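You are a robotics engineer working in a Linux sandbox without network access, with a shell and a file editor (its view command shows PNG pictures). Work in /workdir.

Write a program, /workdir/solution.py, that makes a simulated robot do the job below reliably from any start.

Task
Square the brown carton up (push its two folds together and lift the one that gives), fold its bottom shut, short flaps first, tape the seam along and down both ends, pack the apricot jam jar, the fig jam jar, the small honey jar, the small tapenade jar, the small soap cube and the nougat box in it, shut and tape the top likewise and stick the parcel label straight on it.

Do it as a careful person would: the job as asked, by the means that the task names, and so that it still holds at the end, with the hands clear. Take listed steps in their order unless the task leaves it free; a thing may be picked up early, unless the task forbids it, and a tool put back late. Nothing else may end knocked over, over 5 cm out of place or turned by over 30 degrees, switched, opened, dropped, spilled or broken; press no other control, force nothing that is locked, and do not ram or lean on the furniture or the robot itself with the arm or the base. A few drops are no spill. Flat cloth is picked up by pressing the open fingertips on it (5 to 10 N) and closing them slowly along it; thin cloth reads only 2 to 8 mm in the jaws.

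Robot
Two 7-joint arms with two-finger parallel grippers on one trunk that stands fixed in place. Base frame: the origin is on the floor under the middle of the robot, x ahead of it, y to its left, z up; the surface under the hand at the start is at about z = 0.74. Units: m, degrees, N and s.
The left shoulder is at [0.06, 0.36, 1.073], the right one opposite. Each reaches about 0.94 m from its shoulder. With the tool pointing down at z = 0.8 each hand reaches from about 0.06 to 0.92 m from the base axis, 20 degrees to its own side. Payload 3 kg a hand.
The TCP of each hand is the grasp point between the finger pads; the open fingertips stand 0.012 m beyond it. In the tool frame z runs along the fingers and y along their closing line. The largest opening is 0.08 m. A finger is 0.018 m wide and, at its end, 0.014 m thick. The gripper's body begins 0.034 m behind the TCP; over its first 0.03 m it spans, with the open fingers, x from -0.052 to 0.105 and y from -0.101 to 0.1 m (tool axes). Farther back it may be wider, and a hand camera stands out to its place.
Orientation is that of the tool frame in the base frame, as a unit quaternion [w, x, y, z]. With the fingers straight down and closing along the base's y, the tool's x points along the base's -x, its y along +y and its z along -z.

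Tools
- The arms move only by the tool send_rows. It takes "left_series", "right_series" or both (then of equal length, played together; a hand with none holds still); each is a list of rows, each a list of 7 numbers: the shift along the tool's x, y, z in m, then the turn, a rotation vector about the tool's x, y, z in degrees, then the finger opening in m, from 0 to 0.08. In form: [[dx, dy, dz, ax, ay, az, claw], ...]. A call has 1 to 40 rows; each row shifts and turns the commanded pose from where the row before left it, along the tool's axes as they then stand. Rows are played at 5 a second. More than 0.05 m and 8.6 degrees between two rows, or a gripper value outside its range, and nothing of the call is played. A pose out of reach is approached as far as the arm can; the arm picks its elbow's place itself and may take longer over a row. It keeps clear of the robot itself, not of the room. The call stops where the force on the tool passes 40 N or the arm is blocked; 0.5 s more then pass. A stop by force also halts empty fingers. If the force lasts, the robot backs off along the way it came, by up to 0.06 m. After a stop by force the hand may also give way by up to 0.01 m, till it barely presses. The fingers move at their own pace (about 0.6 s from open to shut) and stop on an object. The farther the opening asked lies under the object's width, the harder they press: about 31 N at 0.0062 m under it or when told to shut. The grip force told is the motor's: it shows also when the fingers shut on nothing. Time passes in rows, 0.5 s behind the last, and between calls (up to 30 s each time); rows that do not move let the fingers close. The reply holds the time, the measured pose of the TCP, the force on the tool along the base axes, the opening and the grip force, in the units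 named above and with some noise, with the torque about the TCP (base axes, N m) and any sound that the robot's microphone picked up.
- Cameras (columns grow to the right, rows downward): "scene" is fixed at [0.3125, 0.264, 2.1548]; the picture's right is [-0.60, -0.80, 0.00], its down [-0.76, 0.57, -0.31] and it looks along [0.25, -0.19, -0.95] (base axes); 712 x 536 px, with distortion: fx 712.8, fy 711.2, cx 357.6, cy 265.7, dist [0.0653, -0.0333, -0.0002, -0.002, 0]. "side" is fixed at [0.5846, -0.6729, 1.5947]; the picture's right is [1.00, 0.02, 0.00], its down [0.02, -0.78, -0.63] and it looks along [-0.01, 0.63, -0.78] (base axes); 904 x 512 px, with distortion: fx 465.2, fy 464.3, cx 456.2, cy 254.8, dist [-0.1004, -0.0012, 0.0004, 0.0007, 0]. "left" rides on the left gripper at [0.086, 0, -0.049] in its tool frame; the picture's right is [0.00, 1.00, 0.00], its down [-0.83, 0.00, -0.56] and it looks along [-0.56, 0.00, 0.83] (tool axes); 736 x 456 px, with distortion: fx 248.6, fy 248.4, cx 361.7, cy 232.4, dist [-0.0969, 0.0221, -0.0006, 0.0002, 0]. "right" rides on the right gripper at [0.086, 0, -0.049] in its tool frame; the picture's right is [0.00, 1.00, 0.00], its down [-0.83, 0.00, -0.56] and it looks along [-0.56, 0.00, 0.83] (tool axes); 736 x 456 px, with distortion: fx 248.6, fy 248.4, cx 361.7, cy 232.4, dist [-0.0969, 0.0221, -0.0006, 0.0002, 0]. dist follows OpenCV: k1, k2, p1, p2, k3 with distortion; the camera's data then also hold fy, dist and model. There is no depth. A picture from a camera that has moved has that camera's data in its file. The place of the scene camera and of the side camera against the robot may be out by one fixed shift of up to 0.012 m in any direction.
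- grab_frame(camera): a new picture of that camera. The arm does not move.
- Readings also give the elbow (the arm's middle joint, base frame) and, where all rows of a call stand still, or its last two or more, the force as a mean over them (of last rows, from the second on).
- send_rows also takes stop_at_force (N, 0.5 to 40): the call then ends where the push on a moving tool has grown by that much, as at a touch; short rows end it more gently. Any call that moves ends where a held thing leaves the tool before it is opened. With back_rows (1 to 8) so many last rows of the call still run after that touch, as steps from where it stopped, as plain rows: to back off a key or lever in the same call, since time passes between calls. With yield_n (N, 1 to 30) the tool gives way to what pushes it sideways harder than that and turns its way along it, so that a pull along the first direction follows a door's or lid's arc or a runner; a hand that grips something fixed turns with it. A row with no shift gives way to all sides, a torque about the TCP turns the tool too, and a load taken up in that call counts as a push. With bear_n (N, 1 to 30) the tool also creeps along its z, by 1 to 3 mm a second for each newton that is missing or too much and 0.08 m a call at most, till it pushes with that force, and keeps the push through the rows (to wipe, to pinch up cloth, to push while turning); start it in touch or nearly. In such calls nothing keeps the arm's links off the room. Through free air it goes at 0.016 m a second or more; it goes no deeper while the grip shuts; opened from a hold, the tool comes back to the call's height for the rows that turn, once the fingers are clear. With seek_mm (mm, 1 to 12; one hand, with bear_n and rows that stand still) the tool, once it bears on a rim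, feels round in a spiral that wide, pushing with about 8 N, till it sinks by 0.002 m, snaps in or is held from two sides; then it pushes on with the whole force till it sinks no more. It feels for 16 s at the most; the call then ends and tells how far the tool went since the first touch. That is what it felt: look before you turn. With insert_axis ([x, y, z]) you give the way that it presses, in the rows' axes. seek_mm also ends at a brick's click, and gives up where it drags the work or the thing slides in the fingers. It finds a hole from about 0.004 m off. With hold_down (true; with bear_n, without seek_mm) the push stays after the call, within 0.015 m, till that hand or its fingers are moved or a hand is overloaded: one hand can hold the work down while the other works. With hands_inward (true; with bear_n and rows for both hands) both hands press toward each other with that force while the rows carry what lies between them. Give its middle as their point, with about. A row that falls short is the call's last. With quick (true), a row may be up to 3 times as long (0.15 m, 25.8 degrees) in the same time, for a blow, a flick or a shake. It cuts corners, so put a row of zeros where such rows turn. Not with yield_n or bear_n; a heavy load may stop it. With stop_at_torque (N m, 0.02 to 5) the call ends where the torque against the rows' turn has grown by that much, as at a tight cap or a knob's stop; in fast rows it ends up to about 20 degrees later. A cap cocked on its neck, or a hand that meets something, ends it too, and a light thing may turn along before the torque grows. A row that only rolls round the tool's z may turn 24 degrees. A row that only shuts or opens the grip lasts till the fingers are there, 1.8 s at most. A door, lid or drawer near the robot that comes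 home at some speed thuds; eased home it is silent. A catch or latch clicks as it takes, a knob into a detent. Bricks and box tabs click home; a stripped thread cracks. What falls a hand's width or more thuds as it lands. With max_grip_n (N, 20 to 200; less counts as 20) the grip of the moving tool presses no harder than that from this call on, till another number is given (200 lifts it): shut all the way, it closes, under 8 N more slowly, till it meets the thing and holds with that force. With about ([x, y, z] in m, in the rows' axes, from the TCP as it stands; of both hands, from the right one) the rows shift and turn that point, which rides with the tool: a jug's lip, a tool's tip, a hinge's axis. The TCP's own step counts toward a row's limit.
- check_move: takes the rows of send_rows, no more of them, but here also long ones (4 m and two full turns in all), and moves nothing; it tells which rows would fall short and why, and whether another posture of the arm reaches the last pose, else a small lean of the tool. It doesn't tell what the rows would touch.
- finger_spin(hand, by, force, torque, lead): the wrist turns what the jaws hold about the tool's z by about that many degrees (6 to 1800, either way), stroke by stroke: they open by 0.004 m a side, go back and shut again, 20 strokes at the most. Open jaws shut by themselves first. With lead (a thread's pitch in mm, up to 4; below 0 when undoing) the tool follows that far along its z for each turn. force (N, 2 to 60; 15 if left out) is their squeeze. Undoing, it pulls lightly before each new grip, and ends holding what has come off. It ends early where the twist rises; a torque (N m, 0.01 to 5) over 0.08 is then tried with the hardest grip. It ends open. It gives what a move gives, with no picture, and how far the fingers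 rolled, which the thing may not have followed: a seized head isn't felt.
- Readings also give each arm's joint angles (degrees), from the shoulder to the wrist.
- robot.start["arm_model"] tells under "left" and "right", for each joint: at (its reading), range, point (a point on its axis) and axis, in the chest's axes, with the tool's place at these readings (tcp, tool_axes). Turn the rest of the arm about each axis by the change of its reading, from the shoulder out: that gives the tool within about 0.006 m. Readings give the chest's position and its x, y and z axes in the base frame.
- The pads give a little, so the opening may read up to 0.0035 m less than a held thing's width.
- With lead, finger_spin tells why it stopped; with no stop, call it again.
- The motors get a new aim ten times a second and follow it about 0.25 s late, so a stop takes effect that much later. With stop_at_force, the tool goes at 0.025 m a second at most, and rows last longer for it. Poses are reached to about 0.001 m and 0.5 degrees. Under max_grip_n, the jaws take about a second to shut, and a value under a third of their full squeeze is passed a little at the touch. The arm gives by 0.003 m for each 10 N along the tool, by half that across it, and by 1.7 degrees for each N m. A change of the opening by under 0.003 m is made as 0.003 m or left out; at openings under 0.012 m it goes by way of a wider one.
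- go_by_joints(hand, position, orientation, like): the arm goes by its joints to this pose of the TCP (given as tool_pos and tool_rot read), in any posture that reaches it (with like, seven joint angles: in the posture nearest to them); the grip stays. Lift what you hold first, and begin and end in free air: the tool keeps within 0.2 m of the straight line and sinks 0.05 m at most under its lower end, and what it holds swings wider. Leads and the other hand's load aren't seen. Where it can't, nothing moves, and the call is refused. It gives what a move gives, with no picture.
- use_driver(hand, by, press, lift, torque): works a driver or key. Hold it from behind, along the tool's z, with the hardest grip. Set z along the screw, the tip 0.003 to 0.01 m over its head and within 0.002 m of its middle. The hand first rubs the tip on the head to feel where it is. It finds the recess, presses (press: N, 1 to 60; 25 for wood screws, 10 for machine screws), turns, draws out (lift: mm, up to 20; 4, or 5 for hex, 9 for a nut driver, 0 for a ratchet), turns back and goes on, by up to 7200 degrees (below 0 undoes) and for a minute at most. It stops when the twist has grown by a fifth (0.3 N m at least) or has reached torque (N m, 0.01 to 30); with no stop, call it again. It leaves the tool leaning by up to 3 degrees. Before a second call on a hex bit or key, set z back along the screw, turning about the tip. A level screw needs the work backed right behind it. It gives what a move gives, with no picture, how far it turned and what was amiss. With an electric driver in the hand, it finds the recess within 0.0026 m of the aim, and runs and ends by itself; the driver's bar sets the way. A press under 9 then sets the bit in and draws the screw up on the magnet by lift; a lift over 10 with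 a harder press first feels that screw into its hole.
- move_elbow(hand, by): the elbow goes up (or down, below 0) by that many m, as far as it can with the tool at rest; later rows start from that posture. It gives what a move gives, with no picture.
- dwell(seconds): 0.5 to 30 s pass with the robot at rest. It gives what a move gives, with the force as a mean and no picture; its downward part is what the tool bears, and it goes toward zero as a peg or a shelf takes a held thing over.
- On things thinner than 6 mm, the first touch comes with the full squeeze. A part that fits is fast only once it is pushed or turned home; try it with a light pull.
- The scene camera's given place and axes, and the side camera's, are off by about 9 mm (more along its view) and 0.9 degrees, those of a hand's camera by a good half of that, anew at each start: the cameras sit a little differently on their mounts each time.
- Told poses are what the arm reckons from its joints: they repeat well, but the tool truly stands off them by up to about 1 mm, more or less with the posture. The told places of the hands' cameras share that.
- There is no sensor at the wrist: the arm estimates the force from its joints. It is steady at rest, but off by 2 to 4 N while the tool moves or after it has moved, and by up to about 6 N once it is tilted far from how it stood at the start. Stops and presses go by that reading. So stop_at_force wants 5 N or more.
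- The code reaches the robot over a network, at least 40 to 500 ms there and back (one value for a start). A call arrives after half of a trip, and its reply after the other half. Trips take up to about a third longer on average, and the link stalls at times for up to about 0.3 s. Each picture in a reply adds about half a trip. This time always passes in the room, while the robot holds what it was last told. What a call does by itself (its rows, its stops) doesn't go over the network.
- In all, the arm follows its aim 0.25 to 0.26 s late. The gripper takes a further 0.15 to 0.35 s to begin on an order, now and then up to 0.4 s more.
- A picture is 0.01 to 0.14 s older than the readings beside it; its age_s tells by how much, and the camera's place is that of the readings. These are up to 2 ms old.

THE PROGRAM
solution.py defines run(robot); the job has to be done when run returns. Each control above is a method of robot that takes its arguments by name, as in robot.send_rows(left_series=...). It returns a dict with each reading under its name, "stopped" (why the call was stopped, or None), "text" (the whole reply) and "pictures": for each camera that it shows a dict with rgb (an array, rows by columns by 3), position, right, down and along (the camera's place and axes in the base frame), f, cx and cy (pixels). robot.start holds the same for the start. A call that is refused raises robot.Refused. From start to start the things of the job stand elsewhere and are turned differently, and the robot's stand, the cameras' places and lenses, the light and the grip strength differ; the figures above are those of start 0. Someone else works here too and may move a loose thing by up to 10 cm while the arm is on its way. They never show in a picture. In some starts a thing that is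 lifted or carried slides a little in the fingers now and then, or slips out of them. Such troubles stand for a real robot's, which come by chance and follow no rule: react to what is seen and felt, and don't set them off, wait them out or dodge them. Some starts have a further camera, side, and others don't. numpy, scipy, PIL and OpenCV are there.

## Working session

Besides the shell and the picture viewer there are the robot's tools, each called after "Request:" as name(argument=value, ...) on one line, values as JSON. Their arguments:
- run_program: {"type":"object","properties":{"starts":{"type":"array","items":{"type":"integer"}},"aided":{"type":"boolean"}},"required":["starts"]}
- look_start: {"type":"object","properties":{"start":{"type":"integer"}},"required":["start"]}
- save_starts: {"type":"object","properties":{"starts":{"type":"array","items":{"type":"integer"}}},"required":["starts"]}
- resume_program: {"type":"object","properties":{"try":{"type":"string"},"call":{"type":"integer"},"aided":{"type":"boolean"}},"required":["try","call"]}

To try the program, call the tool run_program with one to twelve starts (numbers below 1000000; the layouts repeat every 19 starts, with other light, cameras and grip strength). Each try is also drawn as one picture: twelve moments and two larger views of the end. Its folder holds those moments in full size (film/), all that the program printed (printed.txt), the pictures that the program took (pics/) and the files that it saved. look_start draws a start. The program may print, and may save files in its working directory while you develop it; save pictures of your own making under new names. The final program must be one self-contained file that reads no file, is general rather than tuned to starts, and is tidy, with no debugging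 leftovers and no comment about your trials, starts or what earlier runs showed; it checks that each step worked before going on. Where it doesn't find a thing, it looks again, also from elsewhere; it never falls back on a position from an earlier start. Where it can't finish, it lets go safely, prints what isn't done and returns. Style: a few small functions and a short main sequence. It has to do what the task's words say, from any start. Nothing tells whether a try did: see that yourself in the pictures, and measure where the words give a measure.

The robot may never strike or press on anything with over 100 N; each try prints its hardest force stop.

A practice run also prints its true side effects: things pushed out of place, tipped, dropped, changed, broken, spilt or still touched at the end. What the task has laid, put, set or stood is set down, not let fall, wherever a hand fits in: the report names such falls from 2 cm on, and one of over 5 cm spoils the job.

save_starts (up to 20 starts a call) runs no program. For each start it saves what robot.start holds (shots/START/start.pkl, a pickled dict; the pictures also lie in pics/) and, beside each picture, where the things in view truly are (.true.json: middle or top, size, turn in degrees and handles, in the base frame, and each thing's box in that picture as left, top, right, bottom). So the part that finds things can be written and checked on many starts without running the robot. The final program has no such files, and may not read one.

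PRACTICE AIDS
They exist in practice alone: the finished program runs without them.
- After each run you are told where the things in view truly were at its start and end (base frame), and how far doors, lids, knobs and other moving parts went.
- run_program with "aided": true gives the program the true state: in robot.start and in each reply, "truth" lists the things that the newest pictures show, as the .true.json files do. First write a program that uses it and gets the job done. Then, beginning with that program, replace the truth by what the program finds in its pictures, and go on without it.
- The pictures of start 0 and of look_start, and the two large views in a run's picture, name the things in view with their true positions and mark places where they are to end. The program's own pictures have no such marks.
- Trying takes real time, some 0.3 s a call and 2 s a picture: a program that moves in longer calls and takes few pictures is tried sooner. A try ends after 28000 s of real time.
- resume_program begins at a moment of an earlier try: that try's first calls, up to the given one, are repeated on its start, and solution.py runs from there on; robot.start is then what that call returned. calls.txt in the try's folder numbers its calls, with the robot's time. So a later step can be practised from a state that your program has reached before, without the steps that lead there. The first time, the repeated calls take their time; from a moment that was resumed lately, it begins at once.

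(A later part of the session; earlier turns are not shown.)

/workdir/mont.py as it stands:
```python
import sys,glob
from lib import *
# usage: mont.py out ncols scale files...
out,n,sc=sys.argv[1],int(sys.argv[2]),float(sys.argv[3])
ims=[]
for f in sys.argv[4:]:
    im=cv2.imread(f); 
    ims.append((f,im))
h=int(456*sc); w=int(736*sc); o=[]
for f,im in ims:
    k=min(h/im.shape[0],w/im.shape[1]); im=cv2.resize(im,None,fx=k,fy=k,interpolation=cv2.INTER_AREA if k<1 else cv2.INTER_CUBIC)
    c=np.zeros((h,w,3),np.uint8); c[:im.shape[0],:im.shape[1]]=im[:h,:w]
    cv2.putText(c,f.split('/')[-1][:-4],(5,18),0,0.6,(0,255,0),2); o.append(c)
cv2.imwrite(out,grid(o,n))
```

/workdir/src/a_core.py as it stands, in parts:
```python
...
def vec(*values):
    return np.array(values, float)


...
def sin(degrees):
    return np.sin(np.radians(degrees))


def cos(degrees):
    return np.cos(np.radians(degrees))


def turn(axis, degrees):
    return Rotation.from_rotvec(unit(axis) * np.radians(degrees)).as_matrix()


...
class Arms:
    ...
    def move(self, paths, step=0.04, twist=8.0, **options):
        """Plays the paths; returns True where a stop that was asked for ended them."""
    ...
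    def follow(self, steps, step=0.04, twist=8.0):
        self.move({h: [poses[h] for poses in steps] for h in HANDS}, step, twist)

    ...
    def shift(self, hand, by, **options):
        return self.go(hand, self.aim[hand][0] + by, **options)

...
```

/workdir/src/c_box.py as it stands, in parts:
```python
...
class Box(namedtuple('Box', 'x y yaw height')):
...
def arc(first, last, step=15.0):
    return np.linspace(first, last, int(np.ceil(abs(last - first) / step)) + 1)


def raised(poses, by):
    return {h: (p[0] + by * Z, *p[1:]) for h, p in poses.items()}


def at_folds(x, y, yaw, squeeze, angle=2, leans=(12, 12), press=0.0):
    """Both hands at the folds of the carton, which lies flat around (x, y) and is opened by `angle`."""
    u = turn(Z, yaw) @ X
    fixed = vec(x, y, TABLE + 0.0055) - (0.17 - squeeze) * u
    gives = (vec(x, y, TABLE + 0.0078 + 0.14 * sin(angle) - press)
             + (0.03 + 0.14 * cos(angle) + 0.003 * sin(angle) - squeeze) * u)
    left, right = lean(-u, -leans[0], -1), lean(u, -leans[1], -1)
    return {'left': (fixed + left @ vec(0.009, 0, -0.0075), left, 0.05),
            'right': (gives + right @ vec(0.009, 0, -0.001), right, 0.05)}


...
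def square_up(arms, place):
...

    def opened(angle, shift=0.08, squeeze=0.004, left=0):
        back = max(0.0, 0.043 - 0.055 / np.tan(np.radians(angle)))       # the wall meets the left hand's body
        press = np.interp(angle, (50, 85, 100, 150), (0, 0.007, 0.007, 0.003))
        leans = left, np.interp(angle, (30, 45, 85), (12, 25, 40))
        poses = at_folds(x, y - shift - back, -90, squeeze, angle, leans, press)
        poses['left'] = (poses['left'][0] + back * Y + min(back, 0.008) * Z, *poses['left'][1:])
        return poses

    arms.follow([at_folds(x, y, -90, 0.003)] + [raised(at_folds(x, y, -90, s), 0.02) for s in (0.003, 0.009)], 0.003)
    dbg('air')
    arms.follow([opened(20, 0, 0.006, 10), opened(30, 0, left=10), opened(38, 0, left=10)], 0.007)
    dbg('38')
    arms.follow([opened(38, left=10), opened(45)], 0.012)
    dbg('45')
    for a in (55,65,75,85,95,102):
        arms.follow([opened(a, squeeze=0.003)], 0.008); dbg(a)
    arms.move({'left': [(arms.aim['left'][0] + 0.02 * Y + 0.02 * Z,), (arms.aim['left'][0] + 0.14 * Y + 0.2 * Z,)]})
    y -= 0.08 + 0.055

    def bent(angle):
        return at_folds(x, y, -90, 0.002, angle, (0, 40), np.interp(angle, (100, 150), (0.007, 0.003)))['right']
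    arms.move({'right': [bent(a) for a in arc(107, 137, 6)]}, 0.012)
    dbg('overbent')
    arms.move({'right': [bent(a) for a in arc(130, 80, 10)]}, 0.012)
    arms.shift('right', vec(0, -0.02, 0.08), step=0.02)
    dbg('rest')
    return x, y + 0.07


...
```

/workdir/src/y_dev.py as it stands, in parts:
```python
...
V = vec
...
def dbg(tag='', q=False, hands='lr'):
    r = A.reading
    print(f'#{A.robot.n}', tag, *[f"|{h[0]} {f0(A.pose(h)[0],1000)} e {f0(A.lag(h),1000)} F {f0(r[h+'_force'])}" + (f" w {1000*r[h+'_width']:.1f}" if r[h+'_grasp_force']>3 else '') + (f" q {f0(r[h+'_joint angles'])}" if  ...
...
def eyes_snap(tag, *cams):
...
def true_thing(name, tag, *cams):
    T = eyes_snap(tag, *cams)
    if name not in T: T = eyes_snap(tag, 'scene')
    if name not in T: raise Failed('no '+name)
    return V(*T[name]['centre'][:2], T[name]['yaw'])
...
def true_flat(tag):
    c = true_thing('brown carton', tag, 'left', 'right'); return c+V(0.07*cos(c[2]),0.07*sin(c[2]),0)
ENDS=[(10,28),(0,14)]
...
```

Request:
run_program(starts=[13,11], aided=true)

```text
start 13: the program ran to its end; ended at 20 s after 22 calls; force stops 0; side effects: none; picture: runs/042_start13/film.png
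truly, at the start (base frame, m): brown carton middle [0.579, 0.154, 0.741], turned -90.0 degrees; apricot jam jar middle [0.694, 0.478, 0.774], turned -47.0 degrees; brown carton inside top [0.537, 0.154, 0.813], turned -90.0 degrees; fig jam jar middle [0.75, 0.419, 0.774], turned -47.0 degrees; small honey jar middle [0.756, 0.537, 0.774], turned -47.0 degrees; small tapenade jar middle [0.812, 0.477, 0.774], turned -47.0 degrees; small soap cube middle [0.632, 0.42, 0.767], turned -47.0 degrees; nougat box middle [0.688, 0.36, 0.765], turned -47.0 degrees; parcel label middle [0.64, -0.364, 0.815], turned -76.0 degrees; brown carton back top flap middle [0.663, 0.015, 0.75], turned to 0.0 degrees (shut 90.0, open 0.0); brown carton back wall middle [0.58, 0.014, 0.75], turned to 178.0 degrees (shut 90.0, open 0.0); goods tray middle [0.722, 0.449, 0.748], turned -47.0 degrees; green tape gun middle [0.619, -0.202, 0.769], turned -2.0 degrees; brown carton back bottom flap middle [0.497, 0.013, 0.75], turned to 0.0 degrees (shut 90.0, open 0.0); brown carton front top flap middle [0.662, 0.155, 0.741], turned to 0.0 degrees (shut 90.0, open 0.0); brown carton left bottom flap middle [0.499, 0.183, 0.747], turned to 0.0 degrees (shut 90.0, open 0.0)
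truly, at the end (base frame, m): apricot jam jar middle [0.694, 0.478, 0.774], turned -47.0 degrees; brown carton inside top [0.537, 0.154, 0.813], turned -90.0 degrees; fig jam jar middle [0.75, 0.419, 0.774], turned -47.0 degrees; small honey jar middle [0.756, 0.537, 0.774], turned -47.0 degrees; small tapenade jar middle [0.812, 0.477, 0.774], turned -47.0 degrees; small soap cube middle [0.632, 0.42, 0.767], turned -47.0 degrees; nougat box middle [0.688, 0.36, 0.765], turned -47.0 degrees; parcel label middle [0.64, -0.364, 0.815], turned -76.0 degrees; green tape gun middle [0.619, -0.202, 0.769], turned -2.0 degrees; brown carton left wall middle [0.579, 0.184, 0.747], turned to 2.0 degrees (shut 90.0, open 0.0); brown carton left top flap middle [0.658, 0.185, 0.747], turned to 0.0 degrees (shut 90.0, open 0.0); brown carton left bottom flap middle [0.499, 0.183, 0.747], turned to 0.0 degrees (shut 90.0, open 0.0); brown carton front top flap middle [0.662, 0.155, 0.741], turned to 0.0 degrees (shut 90.0, open 0.0); brown carton front bottom flap middle [0.496, 0.153, 0.741], turned to 0.0 degrees (shut 90.0, open 0.0); brown carton back wall middle [0.58, 0.014, 0.75], turned to 178.0 degrees (shut 90.0, open 0.0); brown carton right wall middle [0.58, -0.016, 0.744], turned to 2.0 degrees (shut 90.0, open 0.0)
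truly, parts that move: brown carton back top flap turns from 90 (shut) to 0 (open) degrees: 0 at the start, 0 to 0 on the way, 0 at the end; brown carton back wall turns from 90 (shut) to 0 (open) degrees: 178 at the start, 178 to 178 on the way, 178 at the end; brown carton back bottom flap turns from 90 (shut) to 0 (open) degrees: 0 at the start, 0 to 0 on the way, 0 at the end; brown carton front top flap turns from 90 (shut) to 0 (open) degrees: 0 at the start, 0 to 0 on the way, 0 at the end; brown carton left bottom flap turns from 90 (shut) to 0 (open) degrees: 0 at the start, 0 to 0 on the way, 0 at the end; brown carton front bottom flap turns from 90 (shut) to 0 (open) degrees: 0 at the start, 0 to 0 on the way, 0 at the end; brown carton left wall turns from 90 (shut) to 0 (open) degrees: 2 at the start, 2 to 2 on the way, 2 at the end; brown carton left top flap turns from 90 (shut) to 0 (open) degrees: 0 at the start, 0 to 0 on the way, 0 at the end

start 11: the program ran to its end; ended at 53 s after 35 calls; force stops 1, the hardest at 40 N; side effects: pc carton back is still touched; pc carton left is still touched; picture: runs/042_start11/film.png
truly, at the start (base frame, m): brown carton middle [0.611, 0.073, 0.741], turned -16.0 degrees; apricot jam jar middle [0.775, 0.374, 0.774], turned -108.0 degrees; brown carton inside top [0.599, 0.033, 0.813], turned -16.0 degrees; fig jam jar middle [0.75, 0.296, 0.774], turned -108.0 degrees; small honey jar middle [0.856, 0.348, 0.774], turned -108.0 degrees; small tapenade jar middle [0.831, 0.27, 0.774], turned -108.0 degrees; small soap cube middle [0.694, 0.4, 0.767], turned -108.0 degrees; nougat box middle [0.669, 0.321, 0.765], turned -108.0 degrees; parcel label middle [0.674,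 -0.517, 0.815], turned -78.0 degrees; green tape gun middle [0.648, -0.298, 0.769], turned 0.0 degrees; brown carton front bottom flap middle [0.588, -0.006, 0.741], turned to 0.0 degrees (shut 90.0, open 0.0); brown carton left bottom flap middle [0.56, 0.005, 0.747], turned to 0.0 degrees (shut 90.0, open 0.0); brown carton back bottom flap middle [0.723, -0.045, 0.75], turned to 0.0 degrees (shut 90.0, open 0.0); brown carton left top flap middle [0.604, 0.158, 0.747], turned to 0.0 degrees (shut 90.0, open 0.0); brown carton right bottom flap middle [0.753, -0.05, 0.744], turned to -0.0 degrees (shut 90.0, open 0.0); brown carton front top flap middle [0.634, 0.153, 0.741], turned to 0.0 degrees (shut 90.0, open 0.0)
truly, at the end (base frame, m): brown carton middle [0.622, 0.035, 0.765], turned -90.0 degrees; apricot jam jar middle [0.775, 0.374, 0.774], turned -108.0 degrees; brown carton inside top [0.58, 0.052, 0.835], turned -90.0 degrees; fig jam jar middle [0.75, 0.296, 0.774], turned -108.0 degrees; small honey jar middle [0.856, 0.348, 0.774], turned -108.0 degrees; small tapenade jar middle [0.831, 0.27, 0.774], turned -108.0 degrees; small soap cube middle [0.694, 0.4, 0.767], turned -108.0 degrees; nougat box middle [0.669, 0.321, 0.765], turned -108.0 degrees; parcel label middle [0.674, -0.517, 0.815], turned -78.0 degrees; brown carton left wall middle [0.622, 0.066, 0.764], turned to 2.3 degrees (shut 90.0, open 0.0); brown carton right wall middle [0.622, -0.129, 0.808], turned to 2.3 degrees (shut 90.0, open 0.0); brown carton left top flap middle [0.701, 0.066, 0.764], turned to 0.0 degrees (shut 90.0, open 0.0); brown carton back wall middle [0.622, -0.098, 0.807], turned to 177.7 degrees (shut 90.0, open 0.0); brown carton left bottom flap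 middle [0.542, 0.066, 0.764], turned to 0.0 degrees (shut 90.0, open 0.0); brown carton right bottom flap middle [0.542, -0.129, 0.808], turned to -0.0 degrees (shut 90.0, open 0.0); brown carton right top flap middle [0.701, -0.129, 0.808], turned to 0.0 degrees (shut 90.0, open 0.0)
truly, parts that move: brown carton front bottom flap turns from 90 (shut) to 0 (open) degrees: 0 at the start, 0 to 0.1 on the way, 0.1 at the end; brown carton left bottom flap turns from 90 (shut) to 0 (open) degrees: 0 at the start, 0 to 0 on the way, 0 at the end; brown carton back bottom flap turns from 90 (shut) to 0 (open) degrees: 0 at the start, 0 to 0.1 on the way, 0.1 at the end; brown carton left top flap turns from 90 (shut) to 0 (open) degrees: 0 at the start, 0 to 0 on the way, 0 at the end; brown carton right bottom flap turns from 90 (shut) to 0 (open) degrees: -0 at the start, -0 to -0 on the way, -0 at the end; brown carton front top flap turns from 90 (shut) to 0 (open) degrees: 0 at the start, 0 to 0.2 on the way, 0.2 at the end; brown carton left wall turns from 90 (shut) to 0 (open) degrees: 2 at the start, 2 to 2.3 on the way, 2.3 at the end; brown carton back top flap turns from 90 (shut) to 0 (open) degrees: 0 at the start, 0 to 0 on the way, 0 at the end
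```

```bash
cd /workdir; for r in runs/042*; do ./L 190 $r | head -60; done
```

```text
runs/042_start11 10:17:47
[ .6783 .0537 -16. ] .21500000000000002 -.2355 -.010249999999999981 -.030249999999999982
#21 pulled |l 450,280,1080 e -0,0,0 F 1,-1,1 |r 572,54,763 e 5,0,8 F 5,-1,15 | th 2 in 493,33,813 y-16 t0
[ .5683 .0537 -16. ]
#28 folds |l 399,104,754 e -1,1,-0 F -3,1,1 q 6,28,26,141,-19,27,32 |r 740,4,756 e 2,-1,0 F 3,-2,1 q 11,66,27,69,-47,46,-111 | th 2 in 490,32,813 y-16
#29 slid |l 620,168,755 e 0,3,-0 F 1,5,-0 q -3,44,24,109,-44,43,-38 |r 621,-187,755 e 1,-0,-0 F -1,-3,2 q 3,40,16,112,-37,38,-43 | th 2 in 577,60,813 y-90
#30 air |l 621,167,772 e 1,9,-3 F 3,16,-0 |r 620,-187,774 e 0,-7,-2 F -1,-15,1 | th 2 in 578,60,831 y-90
#31 38 |l 622,175,754 e 2,11,-1 F 3,19,2 |r 622,-168,838 e 2,-11,-0 F -1,-22,5 | th 2 in 579,87,835 y-90
 STOP 32 stopped in row 5 (left hand): the force on the tool passed its limit a
FAILED stopped in row 5 (left hand): the force on the tool passed its limit at 40 N (the readings are from after the stop); the commanded pose is now the measured one
#32 abort |l 624,140,754 e 0,0,0 F -0,2,2 q -1,45,25,106,-42,44,-38 |r 621,-203,837 e 0,0,0 F -0,-2,0 q 4,31,17,113,-36,50,-45 | th 2 in 580,52,834 y-90
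runs/042_start13 10:17:47
FAILED no brown carton
#19 abort |l 581,160,1039 e 1,0,-1 F 0,0,0 q -15,4,37,119,-3,58,23 |r 580,-160,1040 e 0,-0,-0 F -2,2,-2 q 4,3,17,119,-1,57,22 | th 2 in 537,154,813 y-90
```

```bash
cd /workdir; grep -l "air" runs/0[01]*/log.txt; f=$(grep -l "air" runs/0[01]*/log.txt | tail -1); head -14 $f | cut -c1-230; grep -n -A8 "def square" $(dirname $f)/solution.py | head -5; grep -n "square(" $(dirname $f)/solution.py; grep -n -B3 "square(b" $(dirname $f)/solution.py | tail -5
```

```text
runs/011_start13/log.txt
air |l 580,262,774 e 1,8,1 F -1,16,-1 |r 580,-92,772 e 1,-6,-1 F -0,-14,-0 | th 16  [0.58, 0.154, 0.752] -90.0 6
20 |l 580,261,754 e 1,4,1 F -0,11,1 |r 580,-86,797 e 1,-4,1 F -0,-9,1 | th 23  [0.579, 0.153, 0.741] -90.0 0
30 |l 580,261,754 e 1,2,1 F 0,5,-0 |r 580,-76,820 e 1,-2,-0 F -0,-5,1 | th 32  [0.579, 0.152, 0.741] -90.0 0
45 |l 579,261,753 e 0,2,0 F 0,4,-1 |r 579,-52,851 e -0,-1,0 F -1,-2,0 | th 48  [0.579, 0.151, 0.741] -90.0 0
shift |l 580,183,756 e 1,1,1 F -1,5,-2 |r 579,-132,852 e -0,-1,1 F 0,-3,0 | th 50  [0.579, 0.071, 0.744] -90.0 2
55 |l 579,183,756 e 0,-0,1 F 0,2,-1 |r 579,-114,866 e 0,-1,1 F -1,-2,-2 | th 59  [0.579, 0.071, 0.744] -90.0 1
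65 |l 580,184,756 e 1,1,1 F -0,3,-1 |r 579,-93,878 e 0,-1,2 F 2,-2,3 | th 68  [0.579, 0.071, 0.743] -90.0 1
75 |l 580,194,758 e 1,1,3 F -2,4,3 |r 579,-71,885 e 0,-2,3 F -1,-5,8 | th 76  [0.579, 0.072, 0.741] -90.0 0
85 |l 580,207,758 e 1,2,3 F 1,6,1 |r 580,-45,890 e 1,-1,5 F -2,-4,11 | th 86  [0.579, 0.072, 0.741] -90.0 0
95 |l 581,219,757 e 2,3,2 F -2,9,1 |r 580,-20,889 e 1,-0,5 F 1,-2,10 | th 97  [0.58, 0.071, 0.741] -90.0 0
102 |l 580,225,756 e 1,1,1 F -1,5,-2 |r 579,-3,884 e 0,-0,2 F -0,-2,3 | th 109  [0.579, 0.062, 0.743] -90.0 1
 |l 579,404,976 e 0,0,1 F -0,-1,-2 |r 579,-3,882 e -0,0,1 F 1,2,0 | th 109  [0.579, 0.062, 0.741] -90.0 0
110 |r 578,15,878 e -0,-0,0 F -0,2,-0 | th 114  [0.579, 0.069, 0.741] -90.0 0
130 |r 578,58,856 e -0,-0,1 F 0,2,1 | th 128  [0.581, 0.083, 0.741] -90.0 0
89:def square(b, c, tops):
90-    u = V(0,-1,0)
91-    Lf = c - 0.1*u; H = c + 0.1*u
92-    def pl(d, z=0., a=0.):
93-        R = turn(X, -a) @ frame(-Z, -u)
89:def square(b, c, tops):
123:    square(b, V(0.579,0.154,0.74), (150,))
--
120-    b.go('right', b.aim['right'][0]+0.03*u+0.05*Z, v=0.005); b.look('scene'); b.show()
121-def run(robot):
122-    b = Bot(robot)
123:    square(b, V(0.579,0.154,0.74), (150,))
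```

```bash
cd /workdir; for r in 005 006 007 008 009 010; do echo == $r; head -9 runs/${r}_*/log.txt | cut -c1-150; done; grep -n -A14 "def pl" runs/010*/solution.py | cut -c1-170
```

```text
== 005
== 006
== 007
0 0 r 0.003 ['2/6N', '2/6N', '2/6N', '2/6N', '2/7N', '2/10N']
    BB:0 BT:0 BW:178 LB:0 LT:0 LW:2 [0.578, 0.154, 0.741] -90.0 0
0 -12 r 0.003 ['2/7N', '2/7N', '2/7N', '2/7N', '2/9N', '2/10N']
    BT:0 BW:178 FT:0 LB:0 LT:0 LW:2 [0.578, 0.155, 0.741] -90.0 0
10 -12 r 0.003 ['2/5N', '2/5N', '2/5N', '2/5N', '2/6N', '2/8N']
    BB:0 BT:0 BW:178 LB:0 LT:0 LW:2 [0.579, 0.155, 0.741] -90.0 0
10 0 r 0.003 ['2/4N', '2/5N', '2/5N', '2/5N', '2/7N', '2/8N']
    BB:0 BT:0 BW:178 LB:0 LT:0 LW:2 [0.579, 0.156, 0.741] -90.0 0
0 0 l 0.003 ['2/5N', '2/4N', '2/5N', '2/4N', '2/0N', '2/0N']
== 008
0 0 0 ['2.0/12N', '2.0/15N', '2.0/19N', '2.0/21N', '2.0/24N', '2.0/26N', '2.0/31N', '2.0/34N']
    BB:0 BT:0 BW:178 LB:0 LT:0 LW:2 [0.579, 0.154, 0.741] -90.0 0
0 -12 0 ['2.0/13N', '2.0/17N', '2.0/20N', '2.0/24N', '2.0/26N', '2.0/29N', '2.0/32N']
    BB:0 BW:178 FT:0 LB:0 LT:0 LW:2 [0.578, 0.154, 0.741] -90.0 0
10 -12 0 ['2.0/13N', '2.0/16N', '2.0/20N', '2.0/24N', '2.0/26N', '2.0/29N', '2.0/32N']
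    BB:0 BT:0 BW:178 LB:0 LT:0 LW:2 [0.578, 0.154, 0.741] -90.0 0
0 0 0.015 ['2.1/14N', '6.7/18N']
    BT:0 BW:178 FT:0 LB:0 LT:0 LW:2 [0.579, 0.154, 0.741] -90.0 0
0 -12 0.015 ['2.0/15N', '2.0/18N', '7.4/19N']
== 009
 t=6.7 | l [0.5797 0.2622 0.7534] e [0.7 4.2 0.2] F [ 0.3  9.9 -0.7] w 0.06 g 0.6 | r [ 0.579  -0.0939  0.7547] e [ 0.  -4.9 -0.9] F [-2.5 -7.4  3. ] 
10 t=7.9 | l [0.5795 0.2629 0.7534] e [0.5 4.9 0.2] F [ 0.2 11.4 -0.7] w 0.06 g 0.5 | r [ 0.579  -0.092   0.7733] e [ 0.  -4.7 -1.7] F [ 0.1 -9.3 -1.2
    BB:0 BW:178 FT:0 LB:0 LT:0 LW:2 [0.579, 0.155, 0.747] -90.0 3
18 t=9.1 | l [0.5796 0.2634 0.7534] e [0.6 5.4 0.2] F [ 0.3 12.5 -0.6] w 0.06 g 0.7 | r [ 0.5797 -0.0891  0.7921] e [ 0.7 -6.1 -1.9] F [ -1.9 -10.6  -
    BB:0 BW:178 FT:0 LB:0 LT:0 LW:2 [0.579, 0.156, 0.753] -89.0 6
25 t=10.3 | l [0.5799 0.265  0.7532] e [0.9 7.  0. ] F [ 0.8 15.1 -1. ] w 0.06 g 0.5 | r [ 0.5799 -0.0851  0.8086] e [ 0.9 -8.  -1.3] F [ -2.1 -13.8  
    BB:0 BW:178 FB:0 FT:0 LB:0 LT:0 LW:2 [0.58, 0.158, 0.757] -89.0 9
35 t=11.7 | l [0.5798 0.2687 0.7531] e [ 0.8 10.7 -0.1] F [ 1.2 21.4 -0.8] w 0.06 g 0.3 | r [ 0.5812 -0.0767  0.8305] e [  2.2 -11.4  -0.5] F [ -2.3 -
    BB:0 BW:178 FB:0 FT:0 LB:0 LT:0 LW:2 [0.58, 0.163, 0.764] -89.0 13
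== 010
0 0 0.02 0 ['2.0/7', '2.0/9', '2.0/12', '2.0/14', '7.3/18']
0 0 0.015 0.015 ['2.0/7', '2.0/10', '2.0/12', '11.4/14']
-15 -20 0.015 0.015 ['2.0/7', '2.0/10', '2.0/12', '2.0/15', '2.0/16', '2.0/19', '2.0/22', '2.0/23', '2.0/25', '2.0/28', '2.0/30']
-15 -20 0.02 0 ['2.0/8', '2.0/10', '2.0/12', '2.0/14', '2.0/17', '2.0/20', '2.0/22', '2.0/24', '2.0/27', '2.0/30']
0 -20 0.02 0 ['2.0/7', '2.0/9', '2.0/11', '2.0/14', '2.0/16', '2.0/19', '6.8/23']
0 -20 0.015 0.015 ['2.0/7', '2.0/9', '2.0/12', '2.0/14', '2.0/17', '9.9/18']
-15 0 0.02 0 ['2.0/6', '2.0/9', '2.0/10', '2.0/13', '2.0/17', '2.0/19', '5.9/21']
STOPPED stopped in row 3 (left hand): the force on the tool passed its limit at 40 N (the readings
0 0 0.04 0 ['2.0/0', '2.0/1', '2.0/1', '2.0/1', '2.0/1', '2.0/1', '2.0/2', '2.0/1', '2.0/2', '2.0/2', '2.0/2', '2.0/1']head: cannot open 'runs/005_*/log.txt' for reading: No such file or directory
head: cannot open 'runs/006_*/log.txt' for reading: No such file or directory
```

```bash
cd /workdir; python - <<'E'
s=open('src/c_box.py').read()
s=s.replace("""    arms.follow([at_folds(x, y, -90, 0.003)] + [raised(at_folds(x, y, -90, s), 0.02) for s in (0.003, 0.009)], 0.003)
    dbg('air')
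""","""    arms.follow([at_folds(x, y, -90, 0.003), raised(at_folds(x, y, -90, 0.003), 0.02)]
                + [raised(at_folds(x, y, -90, s, leans=(-2, -2)), 0.02) for s in (0.003, 0.009)], 0.003, 4)
    dbg('air')
""")
s=s.replace("    for a in (55,65,75,85,95,102):\n        arms.follow([opened(a, squeeze=0.003)], 0.008); dbg(a)","    for aa in ((55,65,75),(85,95,102)):\n        arms.follow([opened(a, squeeze=0.003) for a in aa], 0.008); dbg(aa[-1])")
open('src/c_box.py','w').write(s)
s=open('src/y_dev.py').read()
s=s.replace("""    c = true_thing('brown carton', tag, 'left', 'right'); return c+V(0.07*cos(c[2]),0.07*sin(c[2]),0)""","""    t = eyes_snap(tag, 'left', 'right').get('brown carton inside') or A.robot.all['brown carton inside']; y = t['yaw']
    return V(*(V(*t['top']) + turn(Z, y) @ V(0.07, 0.042, 0))[:2], y)""")
open('src/y_dev.py','w').write(s)
E
./B
```

```text
(no output)
```

Request:
run_program(starts=[11], aided=true)

```text
start 11: the program ran to its end; ended at 63 s after 37 calls; force stops 1, the hardest at 40 N; side effects: pc carton right is still touched; pc carton back is still touched; pc carton left is still touched; picture: runs/043_start11/film.png
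truly, at the start (base frame, m): brown carton middle [0.611, 0.073, 0.741], turned -16.0 degrees; apricot jam jar middle [0.775, 0.374, 0.774], turned -108.0 degrees; brown carton inside top [0.599, 0.033, 0.813], turned -16.0 degrees; fig jam jar middle [0.75, 0.296, 0.774], turned -108.0 degrees; small honey jar middle [0.856, 0.348, 0.774], turned -108.0 degrees; small tapenade jar middle [0.831, 0.27, 0.774], turned -108.0 degrees; small soap cube middle [0.694, 0.4, 0.767], turned -108.0 degrees; nougat box middle [0.669, 0.321, 0.765], turned -108.0 degrees; parcel label middle [0.674, -0.517, 0.815], turned -78.0 degrees; green tape gun middle [0.648, -0.298, 0.769], turned 0.0 degrees; brown carton front bottom flap middle [0.588, -0.006, 0.741], turned to 0.0 degrees (shut 90.0, open 0.0); brown carton left bottom flap middle [0.56, 0.005, 0.747], turned to 0.0 degrees (shut 90.0, open 0.0); brown carton back bottom flap middle [0.723, -0.045, 0.75], turned to 0.0 degrees (shut 90.0, open 0.0); brown carton left top flap middle [0.604, 0.158, 0.747], turned to 0.0 degrees (shut 90.0, open 0.0); brown carton right bottom flap middle [0.753, -0.05, 0.744], turned to -0.0 degrees (shut 90.0, open 0.0); brown carton front top flap middle [0.634, 0.153, 0.741], turned to 0.0 degrees (shut 90.0, open 0.0)
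truly, at the end (base frame, m): brown carton middle [0.622, -0.031, 0.741], turned -90.0 degrees; apricot jam jar middle [0.775, 0.374, 0.774], turned -108.0 degrees; brown carton inside top [0.58, -0.031, 0.813], turned -90.0 degrees; fig jam jar middle [0.75, 0.296, 0.774], turned -108.0 degrees; small honey jar middle [0.856, 0.348, 0.774], turned -108.0 degrees; small tapenade jar middle [0.831, 0.27, 0.774], turned -108.0 degrees; small soap cube middle [0.694, 0.4, 0.767], turned -108.0 degrees; nougat box middle [0.669, 0.321, 0.765], turned -108.0 degrees; parcel label middle [0.674, -0.517, 0.815], turned -78.0 degrees; brown carton left wall middle [0.623, 0.054, 0.812], turned to 76.2 degrees (shut 90.0, open 0.0); brown carton right wall middle [0.622, -0.149, 0.811], turned to 76.2 degrees (shut 90.0, open 0.0); brown carton left top flap middle [0.702, 0.054, 0.812], turned to 0.0 degrees (shut 90.0, open 0.0); brown carton back wall middle [0.622, -0.064, 0.881], turned to 103.8 degrees (shut 90.0, open 0.0); brown carton left bottom flap middle [0.543, 0.054, 0.812], turned to 0.0 degrees (shut 90.0, open 0.0); brown carton right bottom flap middle [0.543, -0.149, 0.811], turned to -0.0 degrees (shut 90.0, open 0.0); brown carton right top flap middle [0.702, -0.149, 0.811], turned to 0.6 degrees (shut 90.0, open 0.0)
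truly, parts that move: brown carton front bottom flap turns from 90 (shut) to 0 (open) degrees: 0 at the start, 0 to 0.1 on the way, 0.1 at the end; brown carton left bottom flap turns from 90 (shut) to 0 (open) degrees: 0 at the start, 0 to 0 on the way, 0 at the end; brown carton back bottom flap turns from 90 (shut) to 0 (open) degrees: 0 at the start, 0 to 0.1 on the way, 0.1 at the end; brown carton left top flap turns from 90 (shut) to 0 (open) degrees: 0 at the start, 0 to 0 on the way, 0 at the end; brown carton right bottom flap turns from 90 (shut) to 0 (open) degrees: -0 at the start, -0 to -0 on the way, -0 at the end; brown carton front top flap turns from 90 (shut) to 0 (open) degrees: 0 at the start, 0 to 0.7 on the way, 0.7 at the end; brown carton left wall turns from 90 (shut) to 0 (open) degrees: 2 at the start, 2 to 76.6 on the way, 76.2 at the end; brown carton back top flap turns from 90 (shut) to 0 (open) degrees: 0 at the start, 0 to 0 on the way, 0 at the end
```

```bash
cd /workdir; ./L 190 | head -70
```

```text
runs/043_start11 10:22:26
[ .6779 .0541 -16. ] .21500000000000002 -.2355 -.010249999999999981 -.030249999999999982
#21 pulled |l 451,280,1080 e 1,0,0 F 3,1,-0 |r 569,55,764 e 3,1,8 F 4,1,13 | th 2 in 492,34,813 y-16 t0
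[ .5679 .0541 -16. ]
#28 folds |l 398,104,754 e -1,2,-1 F -2,2,0 q 6,28,25,141,-19,27,32 |r 739,4,756 e 1,-2,0 F 5,-2,-0 q 11,66,28,70,-47,46,-110 | th 2 in 489,32,813 y-16
#29 slid |l 621,167,755 e 1,2,-0 F 0,4,2 q -3,44,24,109,-44,43,-38 |r 619,-188,755 e -1,-1,-0 F -0,-3,1 q 2,40,16,112,-38,38,-43 | th 2 in 577,61,813 y-90
#30 air |l 622,168,772 e 2,8,-1 F 1,18,-0 |r 620,-187,773 e 0,-6,-1 F 0,-17,0 | th 15 in 578,53,823 y-90
#31 38 |l 621,167,754 e 1,4,-0 F 2,6,1 |r 619,-159,839 e -1,-2,1 F -1,-7,2 | th 38 in 577,59,813 y-90
#32 45 |l 621,88,753 e 1,3,-0 F -0,4,-1 |r 620,-227,852 e -0,-2,1 F -2,-6,4 | th 46 in 577,-23,813 y-90
#33 75 |l 622,91,763 e 2,5,2 F 2,15,7 |r 620,-196,883 e -0,-5,-1 F 1,-12,1 | th 61 in 578,-25,816 y-90
 STOP 34 stopped in row 6 (left hand): the force on the tool passed its limit a
FAILED stopped in row 6 (left hand): the force on the tool passed its limit at 40 N (the readings are from after the stop); the commanded pose is now the measured one
#34 abort |l 626,101,767 e 0,0,0 F 2,6,1 q -8,46,32,109,-35,32,-45 |r 622,-169,891 e 0,0,0 F -1,-7,4 q 17,34,14,100,-43,78,-38 | th 76 in 580,-31,813 y-90
```

```bash
cd /workdir; python - <<'E'
s=open('src/c_box.py').read()
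i=s.index("    def opened(angle"); j=s.index("    arms.follow([at_folds(x, y, -90, 0.003), raised")
s=s[:i]+'''    def opened(angle, shift=0.12, squeeze=0.003, left=-15):
        back = max(0.0, 0.0273 - 0.0655 / np.tan(np.radians(angle)))       # the wall meets the left hand's body
        press = np.interp(angle, (50, 85, 100, 150), (0, 0.008, 0.008, 0.003))
        leans = left, np.interp(angle, (30, 45, 85), (12, 25, 40))
        poses = at_folds(x, y - shift, -90, squeeze, angle, leans, press)
        poses['left'] = (poses['left'][0] + back * Y + 0.004 * (left < 0) * Z, *poses['left'][1:])
        return poses

'''+s[j:]
i=s.index("    arms.follow([opened(20, 0"); j=s.index("    arms.shift('right', vec(0, -0.02, 0.08)")
s=s[:i]+'''    arms.follow([opened(20, 0, 0.006, 10), opened(30, 0, 0.004, 10), opened(38, 0, 0.004, 10)], 0.007)
    dbg('38')
    arms.follow([opened(40, 0.08, 0.004, 10), opened(50, 0.1, 0.004), opened(60)], 0.012)
    dbg('60')
    for aa in ((67,75),(85,95,102)):
        arms.follow([opened(a) for a in aa], 0.008); dbg(aa[-1])
    arms.move({'left': [(arms.aim['left'][0] + 0.01 * Y + 0.03 * Z,), (arms.aim['left'][0] + 0.14 * Y + 0.2 * Z,)]})
    arms.move({'right': [opened(a, squeeze=0.002)['right'] for a in arc(107, 137, 6)]}, 0.012)
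    dbg('overbent')
    arms.move({'right': [opened(a, squeeze=0)['right'] for a in arc(130, 80, 10)]}, 0.012)
'''+s[j:]
s=s.replace("return x, y + 0.07\n","return x, y - 0.05\n")
open('src/c_box.py','w').write(s)
E
./B
```

```text
(no output)
```

Request:
run_program(starts=[11], aided=true)

```text
start 11: the program ran to its end; ended at 56 s after 35 calls; force stops 1, the hardest at 40 N; side effects: pc carton back is still touched; pc carton left is still touched; picture: runs/044_start11/film.png
truly, at the start (base frame, m): brown carton middle [0.611, 0.073, 0.741], turned -16.0 degrees; apricot jam jar middle [0.775, 0.374, 0.774], turned -108.0 degrees; brown carton inside top [0.599, 0.033, 0.813], turned -16.0 degrees; fig jam jar middle [0.75, 0.296, 0.774], turned -108.0 degrees; small honey jar middle [0.856, 0.348, 0.774], turned -108.0 degrees; small tapenade jar middle [0.831, 0.27, 0.774], turned -108.0 degrees; small soap cube middle [0.694, 0.4, 0.767], turned -108.0 degrees; nougat box middle [0.669, 0.321, 0.765], turned -108.0 degrees; parcel label middle [0.674, -0.517, 0.815], turned -78.0 degrees; green tape gun middle [0.648, -0.298, 0.769], turned 0.0 degrees; brown carton front bottom flap middle [0.588, -0.006, 0.741], turned to 0.0 degrees (shut 90.0, open 0.0); brown carton left bottom flap middle [0.56, 0.005, 0.747], turned to 0.0 degrees (shut 90.0, open 0.0); brown carton back bottom flap middle [0.723, -0.045, 0.75], turned to 0.0 degrees (shut 90.0, open 0.0); brown carton left top flap middle [0.604, 0.158, 0.747], turned to 0.0 degrees (shut 90.0, open 0.0); brown carton right bottom flap middle [0.753, -0.05, 0.744], turned to -0.0 degrees (shut 90.0, open 0.0); brown carton front top flap middle [0.634, 0.153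, 0.741], turned to 0.0 degrees (shut 90.0, open 0.0)
truly, at the end (base frame, m): brown carton middle [0.62, -0.039, 0.743], turned -90.0 degrees; apricot jam jar middle [0.775, 0.374, 0.774], turned -108.0 degrees; brown carton inside top [0.578, -0.04, 0.815], turned -90.0 degrees; fig jam jar middle [0.75, 0.296, 0.774], turned -108.0 degrees; small honey jar middle [0.856, 0.348, 0.774], turned -108.0 degrees; small tapenade jar middle [0.831, 0.27, 0.774], turned -108.0 degrees; small soap cube middle [0.694, 0.4, 0.767], turned -108.0 degrees; nougat box middle [0.669, 0.321, 0.765], turned -108.0 degrees; parcel label middle [0.674, -0.517, 0.815], turned -78.0 degrees; brown carton left wall middle [0.62, 0.016, 0.8], turned to 49.4 degrees (shut 90.0, open 0.0); brown carton right wall middle [0.62, -0.186, 0.796], turned to 49.4 degrees (shut 90.0, open 0.0); brown carton back wall middle [0.62, -0.131, 0.852], turned to 130.6 degrees (shut 90.0, open 0.0); brown carton left top flap middle [0.7, 0.016, 0.8], turned to 0.0 degrees (shut 90.0, open 0.0); brown carton left bottom flap middle [0.541, 0.016, 0.8], turned to 0.0 degrees (shut 90.0, open 0.0); brown carton right bottom flap middle [0.541, -0.186, 0.795], turned to -0.0 degrees (shut 90.0, open 0.0); brown carton right top flap middle [0.7, -0.186, 0.796], turned to 0.1 degrees (shut 90.0, open 0.0)
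truly, parts that move: brown carton front bottom flap turns from 90 (shut) to 0 (open) degrees: 0 at the start, 0 to 0.1 on the way, 0.1 at the end; brown carton left bottom flap turns from 90 (shut) to 0 (open) degrees: 0 at the start, 0 to 0 on the way, 0 at the end; brown carton back bottom flap turns from 90 (shut) to 0 (open) degrees: 0 at the start, 0 to 0.1 on the way, 0.1 at the end; brown carton left top flap turns from 90 (shut) to 0 (open) degrees: 0 at the start, 0 to 0 on the way, 0 at the end; brown carton right bottom flap turns from 90 (shut) to 0 (open) degrees: -0 at the start, -0 to -0 on the way, -0 at the end; brown carton front top flap turns from 90 (shut) to 0 (open) degrees: 0 at the start, 0 to 0.2 on the way, 0.2 at the end; brown carton left wall turns from 90 (shut) to 0 (open) degrees: 2 at the start, 2 to 49.5 on the way, 49.4 at the end; brown carton back top flap turns from 90 (shut) to 0 (open) degrees: 0 at the start, 0 to 0 on the way, 0 at the end
```

```bash
cd /workdir; ./L 190 | head -70 | tail -n +7
```

```text
#30 air |l 622,169,772 e 2,9,-1 F 2,14,-1 |r 620,-188,773 e -0,-7,-0 F -0,-15,0 | th 10 in 579,57,826 y-90
#31 38 |l 621,167,754 e 1,4,-0 F 1,6,0 |r 619,-159,838 e -1,-2,0 F -1,-6,3 | th 38 in 578,59,813 y-90
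 STOP 32 stopped in row 12 (left hand): the force on the tool passed its limit 
FAILED stopped in row 12 (left hand): the force on the tool passed its limit at 40 N (the readings are from after the stop); the commanded pose is now the measured one
#32 abort |l 621,73,754 e 0,0,0 F -0,4,1 q -10,51,35,108,-34,28,-46 |r 619,-238,858 e 0,0,0 F -1,-1,2 q 4,27,15,114,-40,55,-44 | th 50 in 578,-40,815 y-90
```

```bash
cd /workdir; P=runs/044_start11; ls $P/film | tail -4; python mont.py v/a.png 2 1.0 $(ls $P/pics/*.png | tail -3) $(ls $P/film/* | tail -3 | head -1); grep -n "stopped\|STOP" $P/printed.txt | head
```

```text
08_45s.png
09_52s.png
10_55s.png
11_56s.png
```

View /workdir/v/a.png

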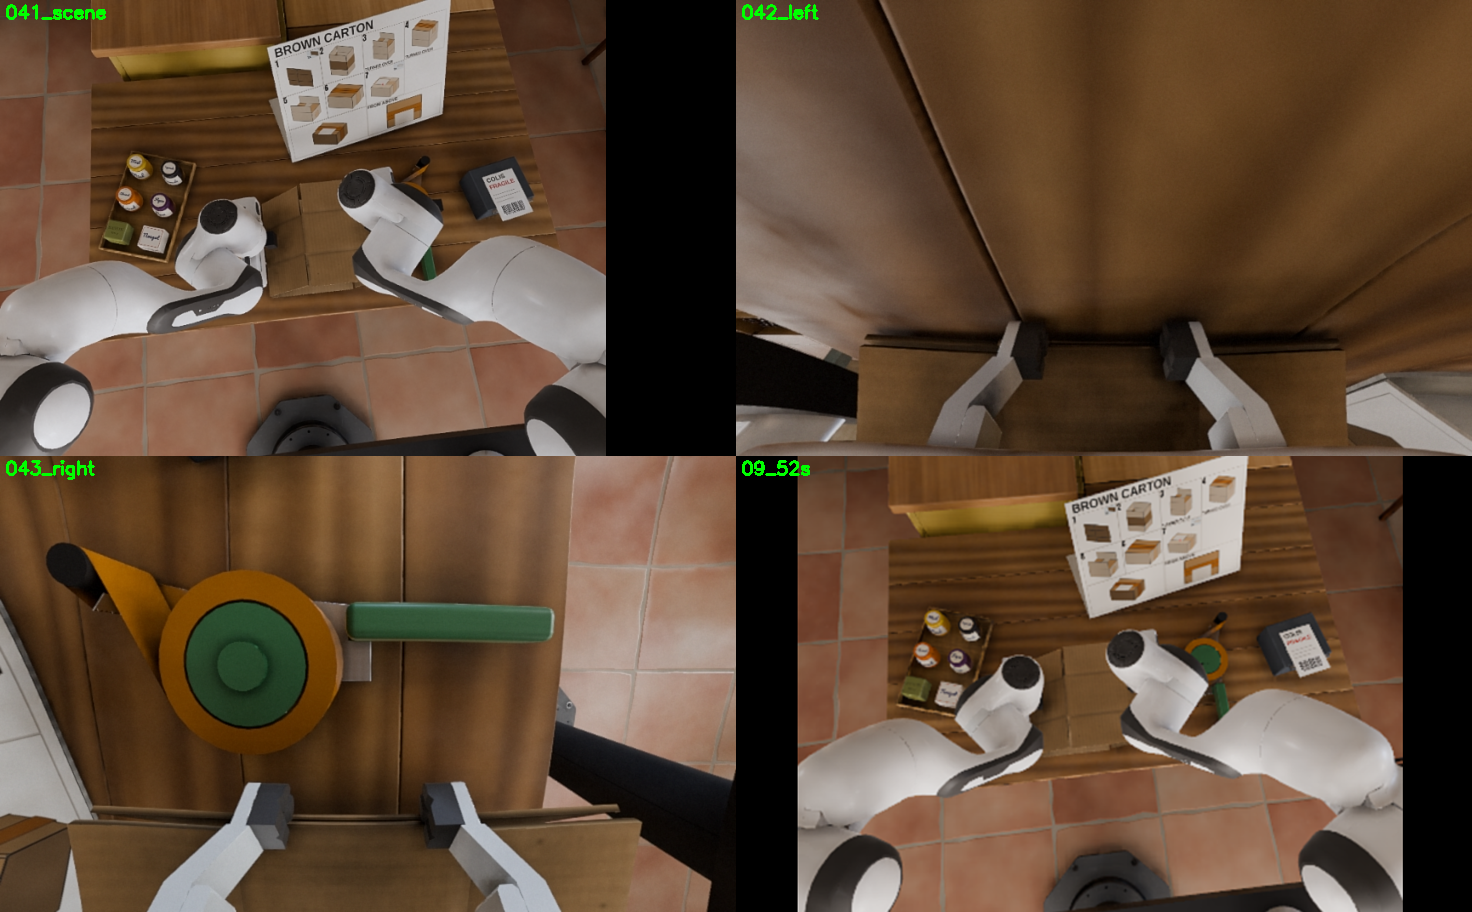

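```bash
cd /workdir; python - <<'E'
s=open('src/c_box.py').read()
s=s.replace("TABLE + 0.0055) - (0.17","TABLE + 0.006) - (0.17")
s=s.replace("shift=0.12, squeeze","shift=0.105, squeeze").replace("0.004 * (left < 0) * Z","0.0055 * (left < 0) * Z")
s=s.replace("[opened(40, 0.08, 0.004, 10), opened(50, 0.1, 0.004), opened(60)], 0.012)","[opened(38, 0.05, 0.004, 8), opened(45, 0.105, 0.004, 0)], 0.012)\n    dbg('45')\n    arms.follow([opened(55, squeeze=0.004)], 0.004)")
s=s.replace("dbg('60')","dbg('55')").replace("(67,75),(85,95,102)","(65,75),(85,93,100)").replace("return x, y - 0.05\n","return x, y - 0.035\n")
open('src/c_box.py','w').write(s)
E
./B
```

```text
(no output)
```

Request:
run_program(starts=[11], aided=true)

```text
start 11: the program ran to its end; ended at 115 s after 58 calls; force stops 1, the hardest at 40 N; side effects: pc carton right bottom is still touched; picture: runs/045_start11/film.png
truly, at the start (base frame, m): brown carton middle [0.611, 0.073, 0.741], turned -16.0 degrees; apricot jam jar middle [0.775, 0.374, 0.774], turned -108.0 degrees; brown carton inside top [0.599, 0.033, 0.813], turned -16.0 degrees; fig jam jar middle [0.75, 0.296, 0.774], turned -108.0 degrees; small honey jar middle [0.856, 0.348, 0.774], turned -108.0 degrees; small tapenade jar middle [0.831, 0.27, 0.774], turned -108.0 degrees; small soap cube middle [0.694, 0.4, 0.767], turned -108.0 degrees; nougat box middle [0.669, 0.321, 0.765], turned -108.0 degrees; parcel label middle [0.674, -0.517, 0.815], turned -78.0 degrees; green tape gun middle [0.648, -0.298, 0.769], turned 0.0 degrees; brown carton front bottom flap middle [0.588, -0.006, 0.741], turned to 0.0 degrees (shut 90.0, open 0.0); brown carton left bottom flap middle [0.56, 0.005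, 0.747], turned to 0.0 degrees (shut 90.0, open 0.0); brown carton back bottom flap middle [0.723, -0.045, 0.75], turned to 0.0 degrees (shut 90.0, open 0.0); brown carton left top flap middle [0.604, 0.158, 0.747], turned to 0.0 degrees (shut 90.0, open 0.0); brown carton right bottom flap middle [0.753, -0.05, 0.744], turned to -0.0 degrees (shut 90.0, open 0.0); brown carton front top flap middle [0.634, 0.153, 0.741], turned to 0.0 degrees (shut 90.0, open 0.0)
truly, at the end (base frame, m): brown carton middle [0.503, -0.043, 0.867], turned -91.0 degrees; apricot jam jar middle [0.775, 0.374, 0.774], turned -108.0 degrees; brown carton inside top [0.574, -0.049, 0.911], turned -91.0 degrees; fig jam jar middle [0.75, 0.296, 0.774], turned -108.0 degrees; small honey jar middle [0.856, 0.348, 0.774], turned -108.0 degrees; small tapenade jar middle [0.831, 0.27, 0.774], turned -108.0 degrees; nougat box middle [0.669, 0.321, 0.765], turned -108.0 degrees; parcel label middle [0.674, -0.517, 0.815], turned -78.0 degrees; brown carton right bottom flap middle [0.571, -0.158, 0.935], turned to 21.1 degrees (shut 90.0, open 0.0); brown carton left bottom flap middle [0.573, 0.032, 0.957], turned to 0.0 degrees (shut 90.0, open 0.0); brown carton back bottom flap middle [0.641, -0.088, 0.95], turned to -2.6 degrees (shut 90.0, open 0.0); brown carton left wall middle [0.575, 0.04, 0.877], turned to 76.0 degrees (shut 90.0, open 0.0); brown carton right wall middle [0.57, -0.162, 0.857], turned to 76.0 degrees (shut 90.0, open 0.0); brown carton front bottom flap middle [0.501, -0.051, 0.95], turned to 0.2 degrees (shut 90.0, open 0.0); brown carton back wall middle [0.641, -0.08, 0.867], turned to 104.0 degrees (shut 90.0, open 0.0); brown carton left top flap middle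 [0.577, 0.048, 0.798], turned to 0.0 degrees (shut 90.0, open 0.0)
truly, parts that move: brown carton front bottom flap turns from 90 (shut) to 0 (open) degrees: 0 at the start, 0 to 0.2 on the way, 0.2 at the end; brown carton left bottom flap turns from 90 (shut) to 0 (open) degrees: 0 at the start, 0 to 0 on the way, 0 at the end; brown carton back bottom flap turns from 90 (shut) to 0 (open) degrees: 0 at the start, -3.8 to 1.1 on the way, -2.6 at the end; brown carton left top flap turns from 90 (shut) to 0 (open) degrees: 0 at the start, 0 to 0 on the way, 0 at the end; brown carton right bottom flap turns from 90 (shut) to 0 (open) degrees: -0 at the start, -0 to 25 on the way, 21.1 at the end; brown carton front top flap turns from 90 (shut) to 0 (open) degrees: 0 at the start, 0 to 0.3 on the way, 0.3 at the end; brown carton left wall turns from 90 (shut) to 0 (open) degrees: 2 at the start, 2 to 134.4 on the way, 76 at the end; brown carton back top flap turns from 90 (shut) to 0 (open) degrees: 0 at the start, 0 to 0 on the way, 0 at the end
```

```bash
cd /workdir; ./L 190 | head -70 | tail -n +7
```

```text
#30 air |l 621,168,772 e 1,8,-1 F 1,14,-3 |r 620,-187,772 e 0,-6,-1 F -2,-16,1 | th 16 in 578,53,822 y-90
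#31 38 |l 621,168,755 e 1,4,-0 F 4,7,1 |r 620,-158,838 e -0,-2,-0 F -3,-8,4 | th 38 in 578,59,813 y-90
#32 45 |l 621,63,753 e 1,3,-1 F 2,6,1 |r 619,-251,852 e -1,-1,1 F -0,-5,3 | th 46 in 578,-47,813 y-90
#33 55 |l 621,65,756 e 1,3,-1 F 2,6,-1 |r 620,-232,868 e -0,-1,1 F -2,-7,6 | th 57 in 578,-49,816 y-90
#34 75 |l 621,75,757 e 1,3,0 F 1,5,2 |r 620,-190,887 e -0,-2,3 F -1,-10,11 | th 73 in 578,-44,813 y-90
#35 100 |l 622,107,757 e 2,6,1 F 2,10,1 |r 621,-126,891 e 1,1,7 F -2,-3,19 | th 100 in 579,-45,813 y-90
#37 overbent |l 621,244,956 e 1,3,-1 F 0,-1,-1 |r 620,-48,845 e -0,1,-1 F 0,1,2 | th 134 in 579,-30,813 y-90
#39 rest |l 621,244,956 e 1,3,-1 F 1,0,-0 |r 620,-198,965 e -0,1,0 F -1,1,-2 | th 75 in 579,-31,813 y-90
#41 posture left |l 580,155,1060 e -0,1,0 F 2,1,1 q 15,2,6,117,-0,60,22 |r 579,-245,1060 e -1,0,-0 F -1,-0,0 q 4,-2,8,123,1,59,12 | th 75 in 579,-31,813 y-90
#43 ('tube', array([ .621, -.031, -90. ]), .62, -.045249999999999985) | th 75 in 579,-31,813 y-90 t0
#47 pinched |l 450,280,1080 e 0,0,0 F 2,-1,-2 q 16,-27,-4,144,-2,62,13 |r 526,-30,885 e -1,1,-0 F -2,1,-0 w 2.6 q 27,29,22,138,-134,87,72 | th 75 in 577,-31,817 y-90 t2
#48 above |l 450,280,1080 e 0,0,-0 F 2,-1,-3 q 16,-27,-4,144,-2,62,13 |r 640,-30,970 e -1,0,-0 F -2,0,-0 w 2.6 q 5,29,28,97,-16,57,-51 | th 74 BB:-2 in 574,-30,914 y-90 t87
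#49 set |l 450,280,1080 e 0,0,0 F 2,-1,-3 |r 641,-30,953 e -0,0,3 F -1,-2,7 w 2.6 | th 74 in 575,-30,900 y-90 t90
#54 ('b_open', '575,-30', 90, 'off', '5,0') | th 74 in 575,-30,900 y-90 t90
 STOP 55 stopped in row 16 (right hand): the force on the tool passed its limit
FAILED stopped in row 16 (right hand): the force on the tool passed its limit at 40 N (the readings are from after the stop); the commanded pose is now the measured one
#55 abort |l 574,102,965 e 0,0,0 F 1,-2,-1 q 10,18,-1,126,88,73,37 |r 576,-161,976 e 0,0,0 F -1,-2,4 q -11,16,14,128,81,74,36 | th 76 BB:-4 RB:25 in 572,-52,913 y-91 t88
```

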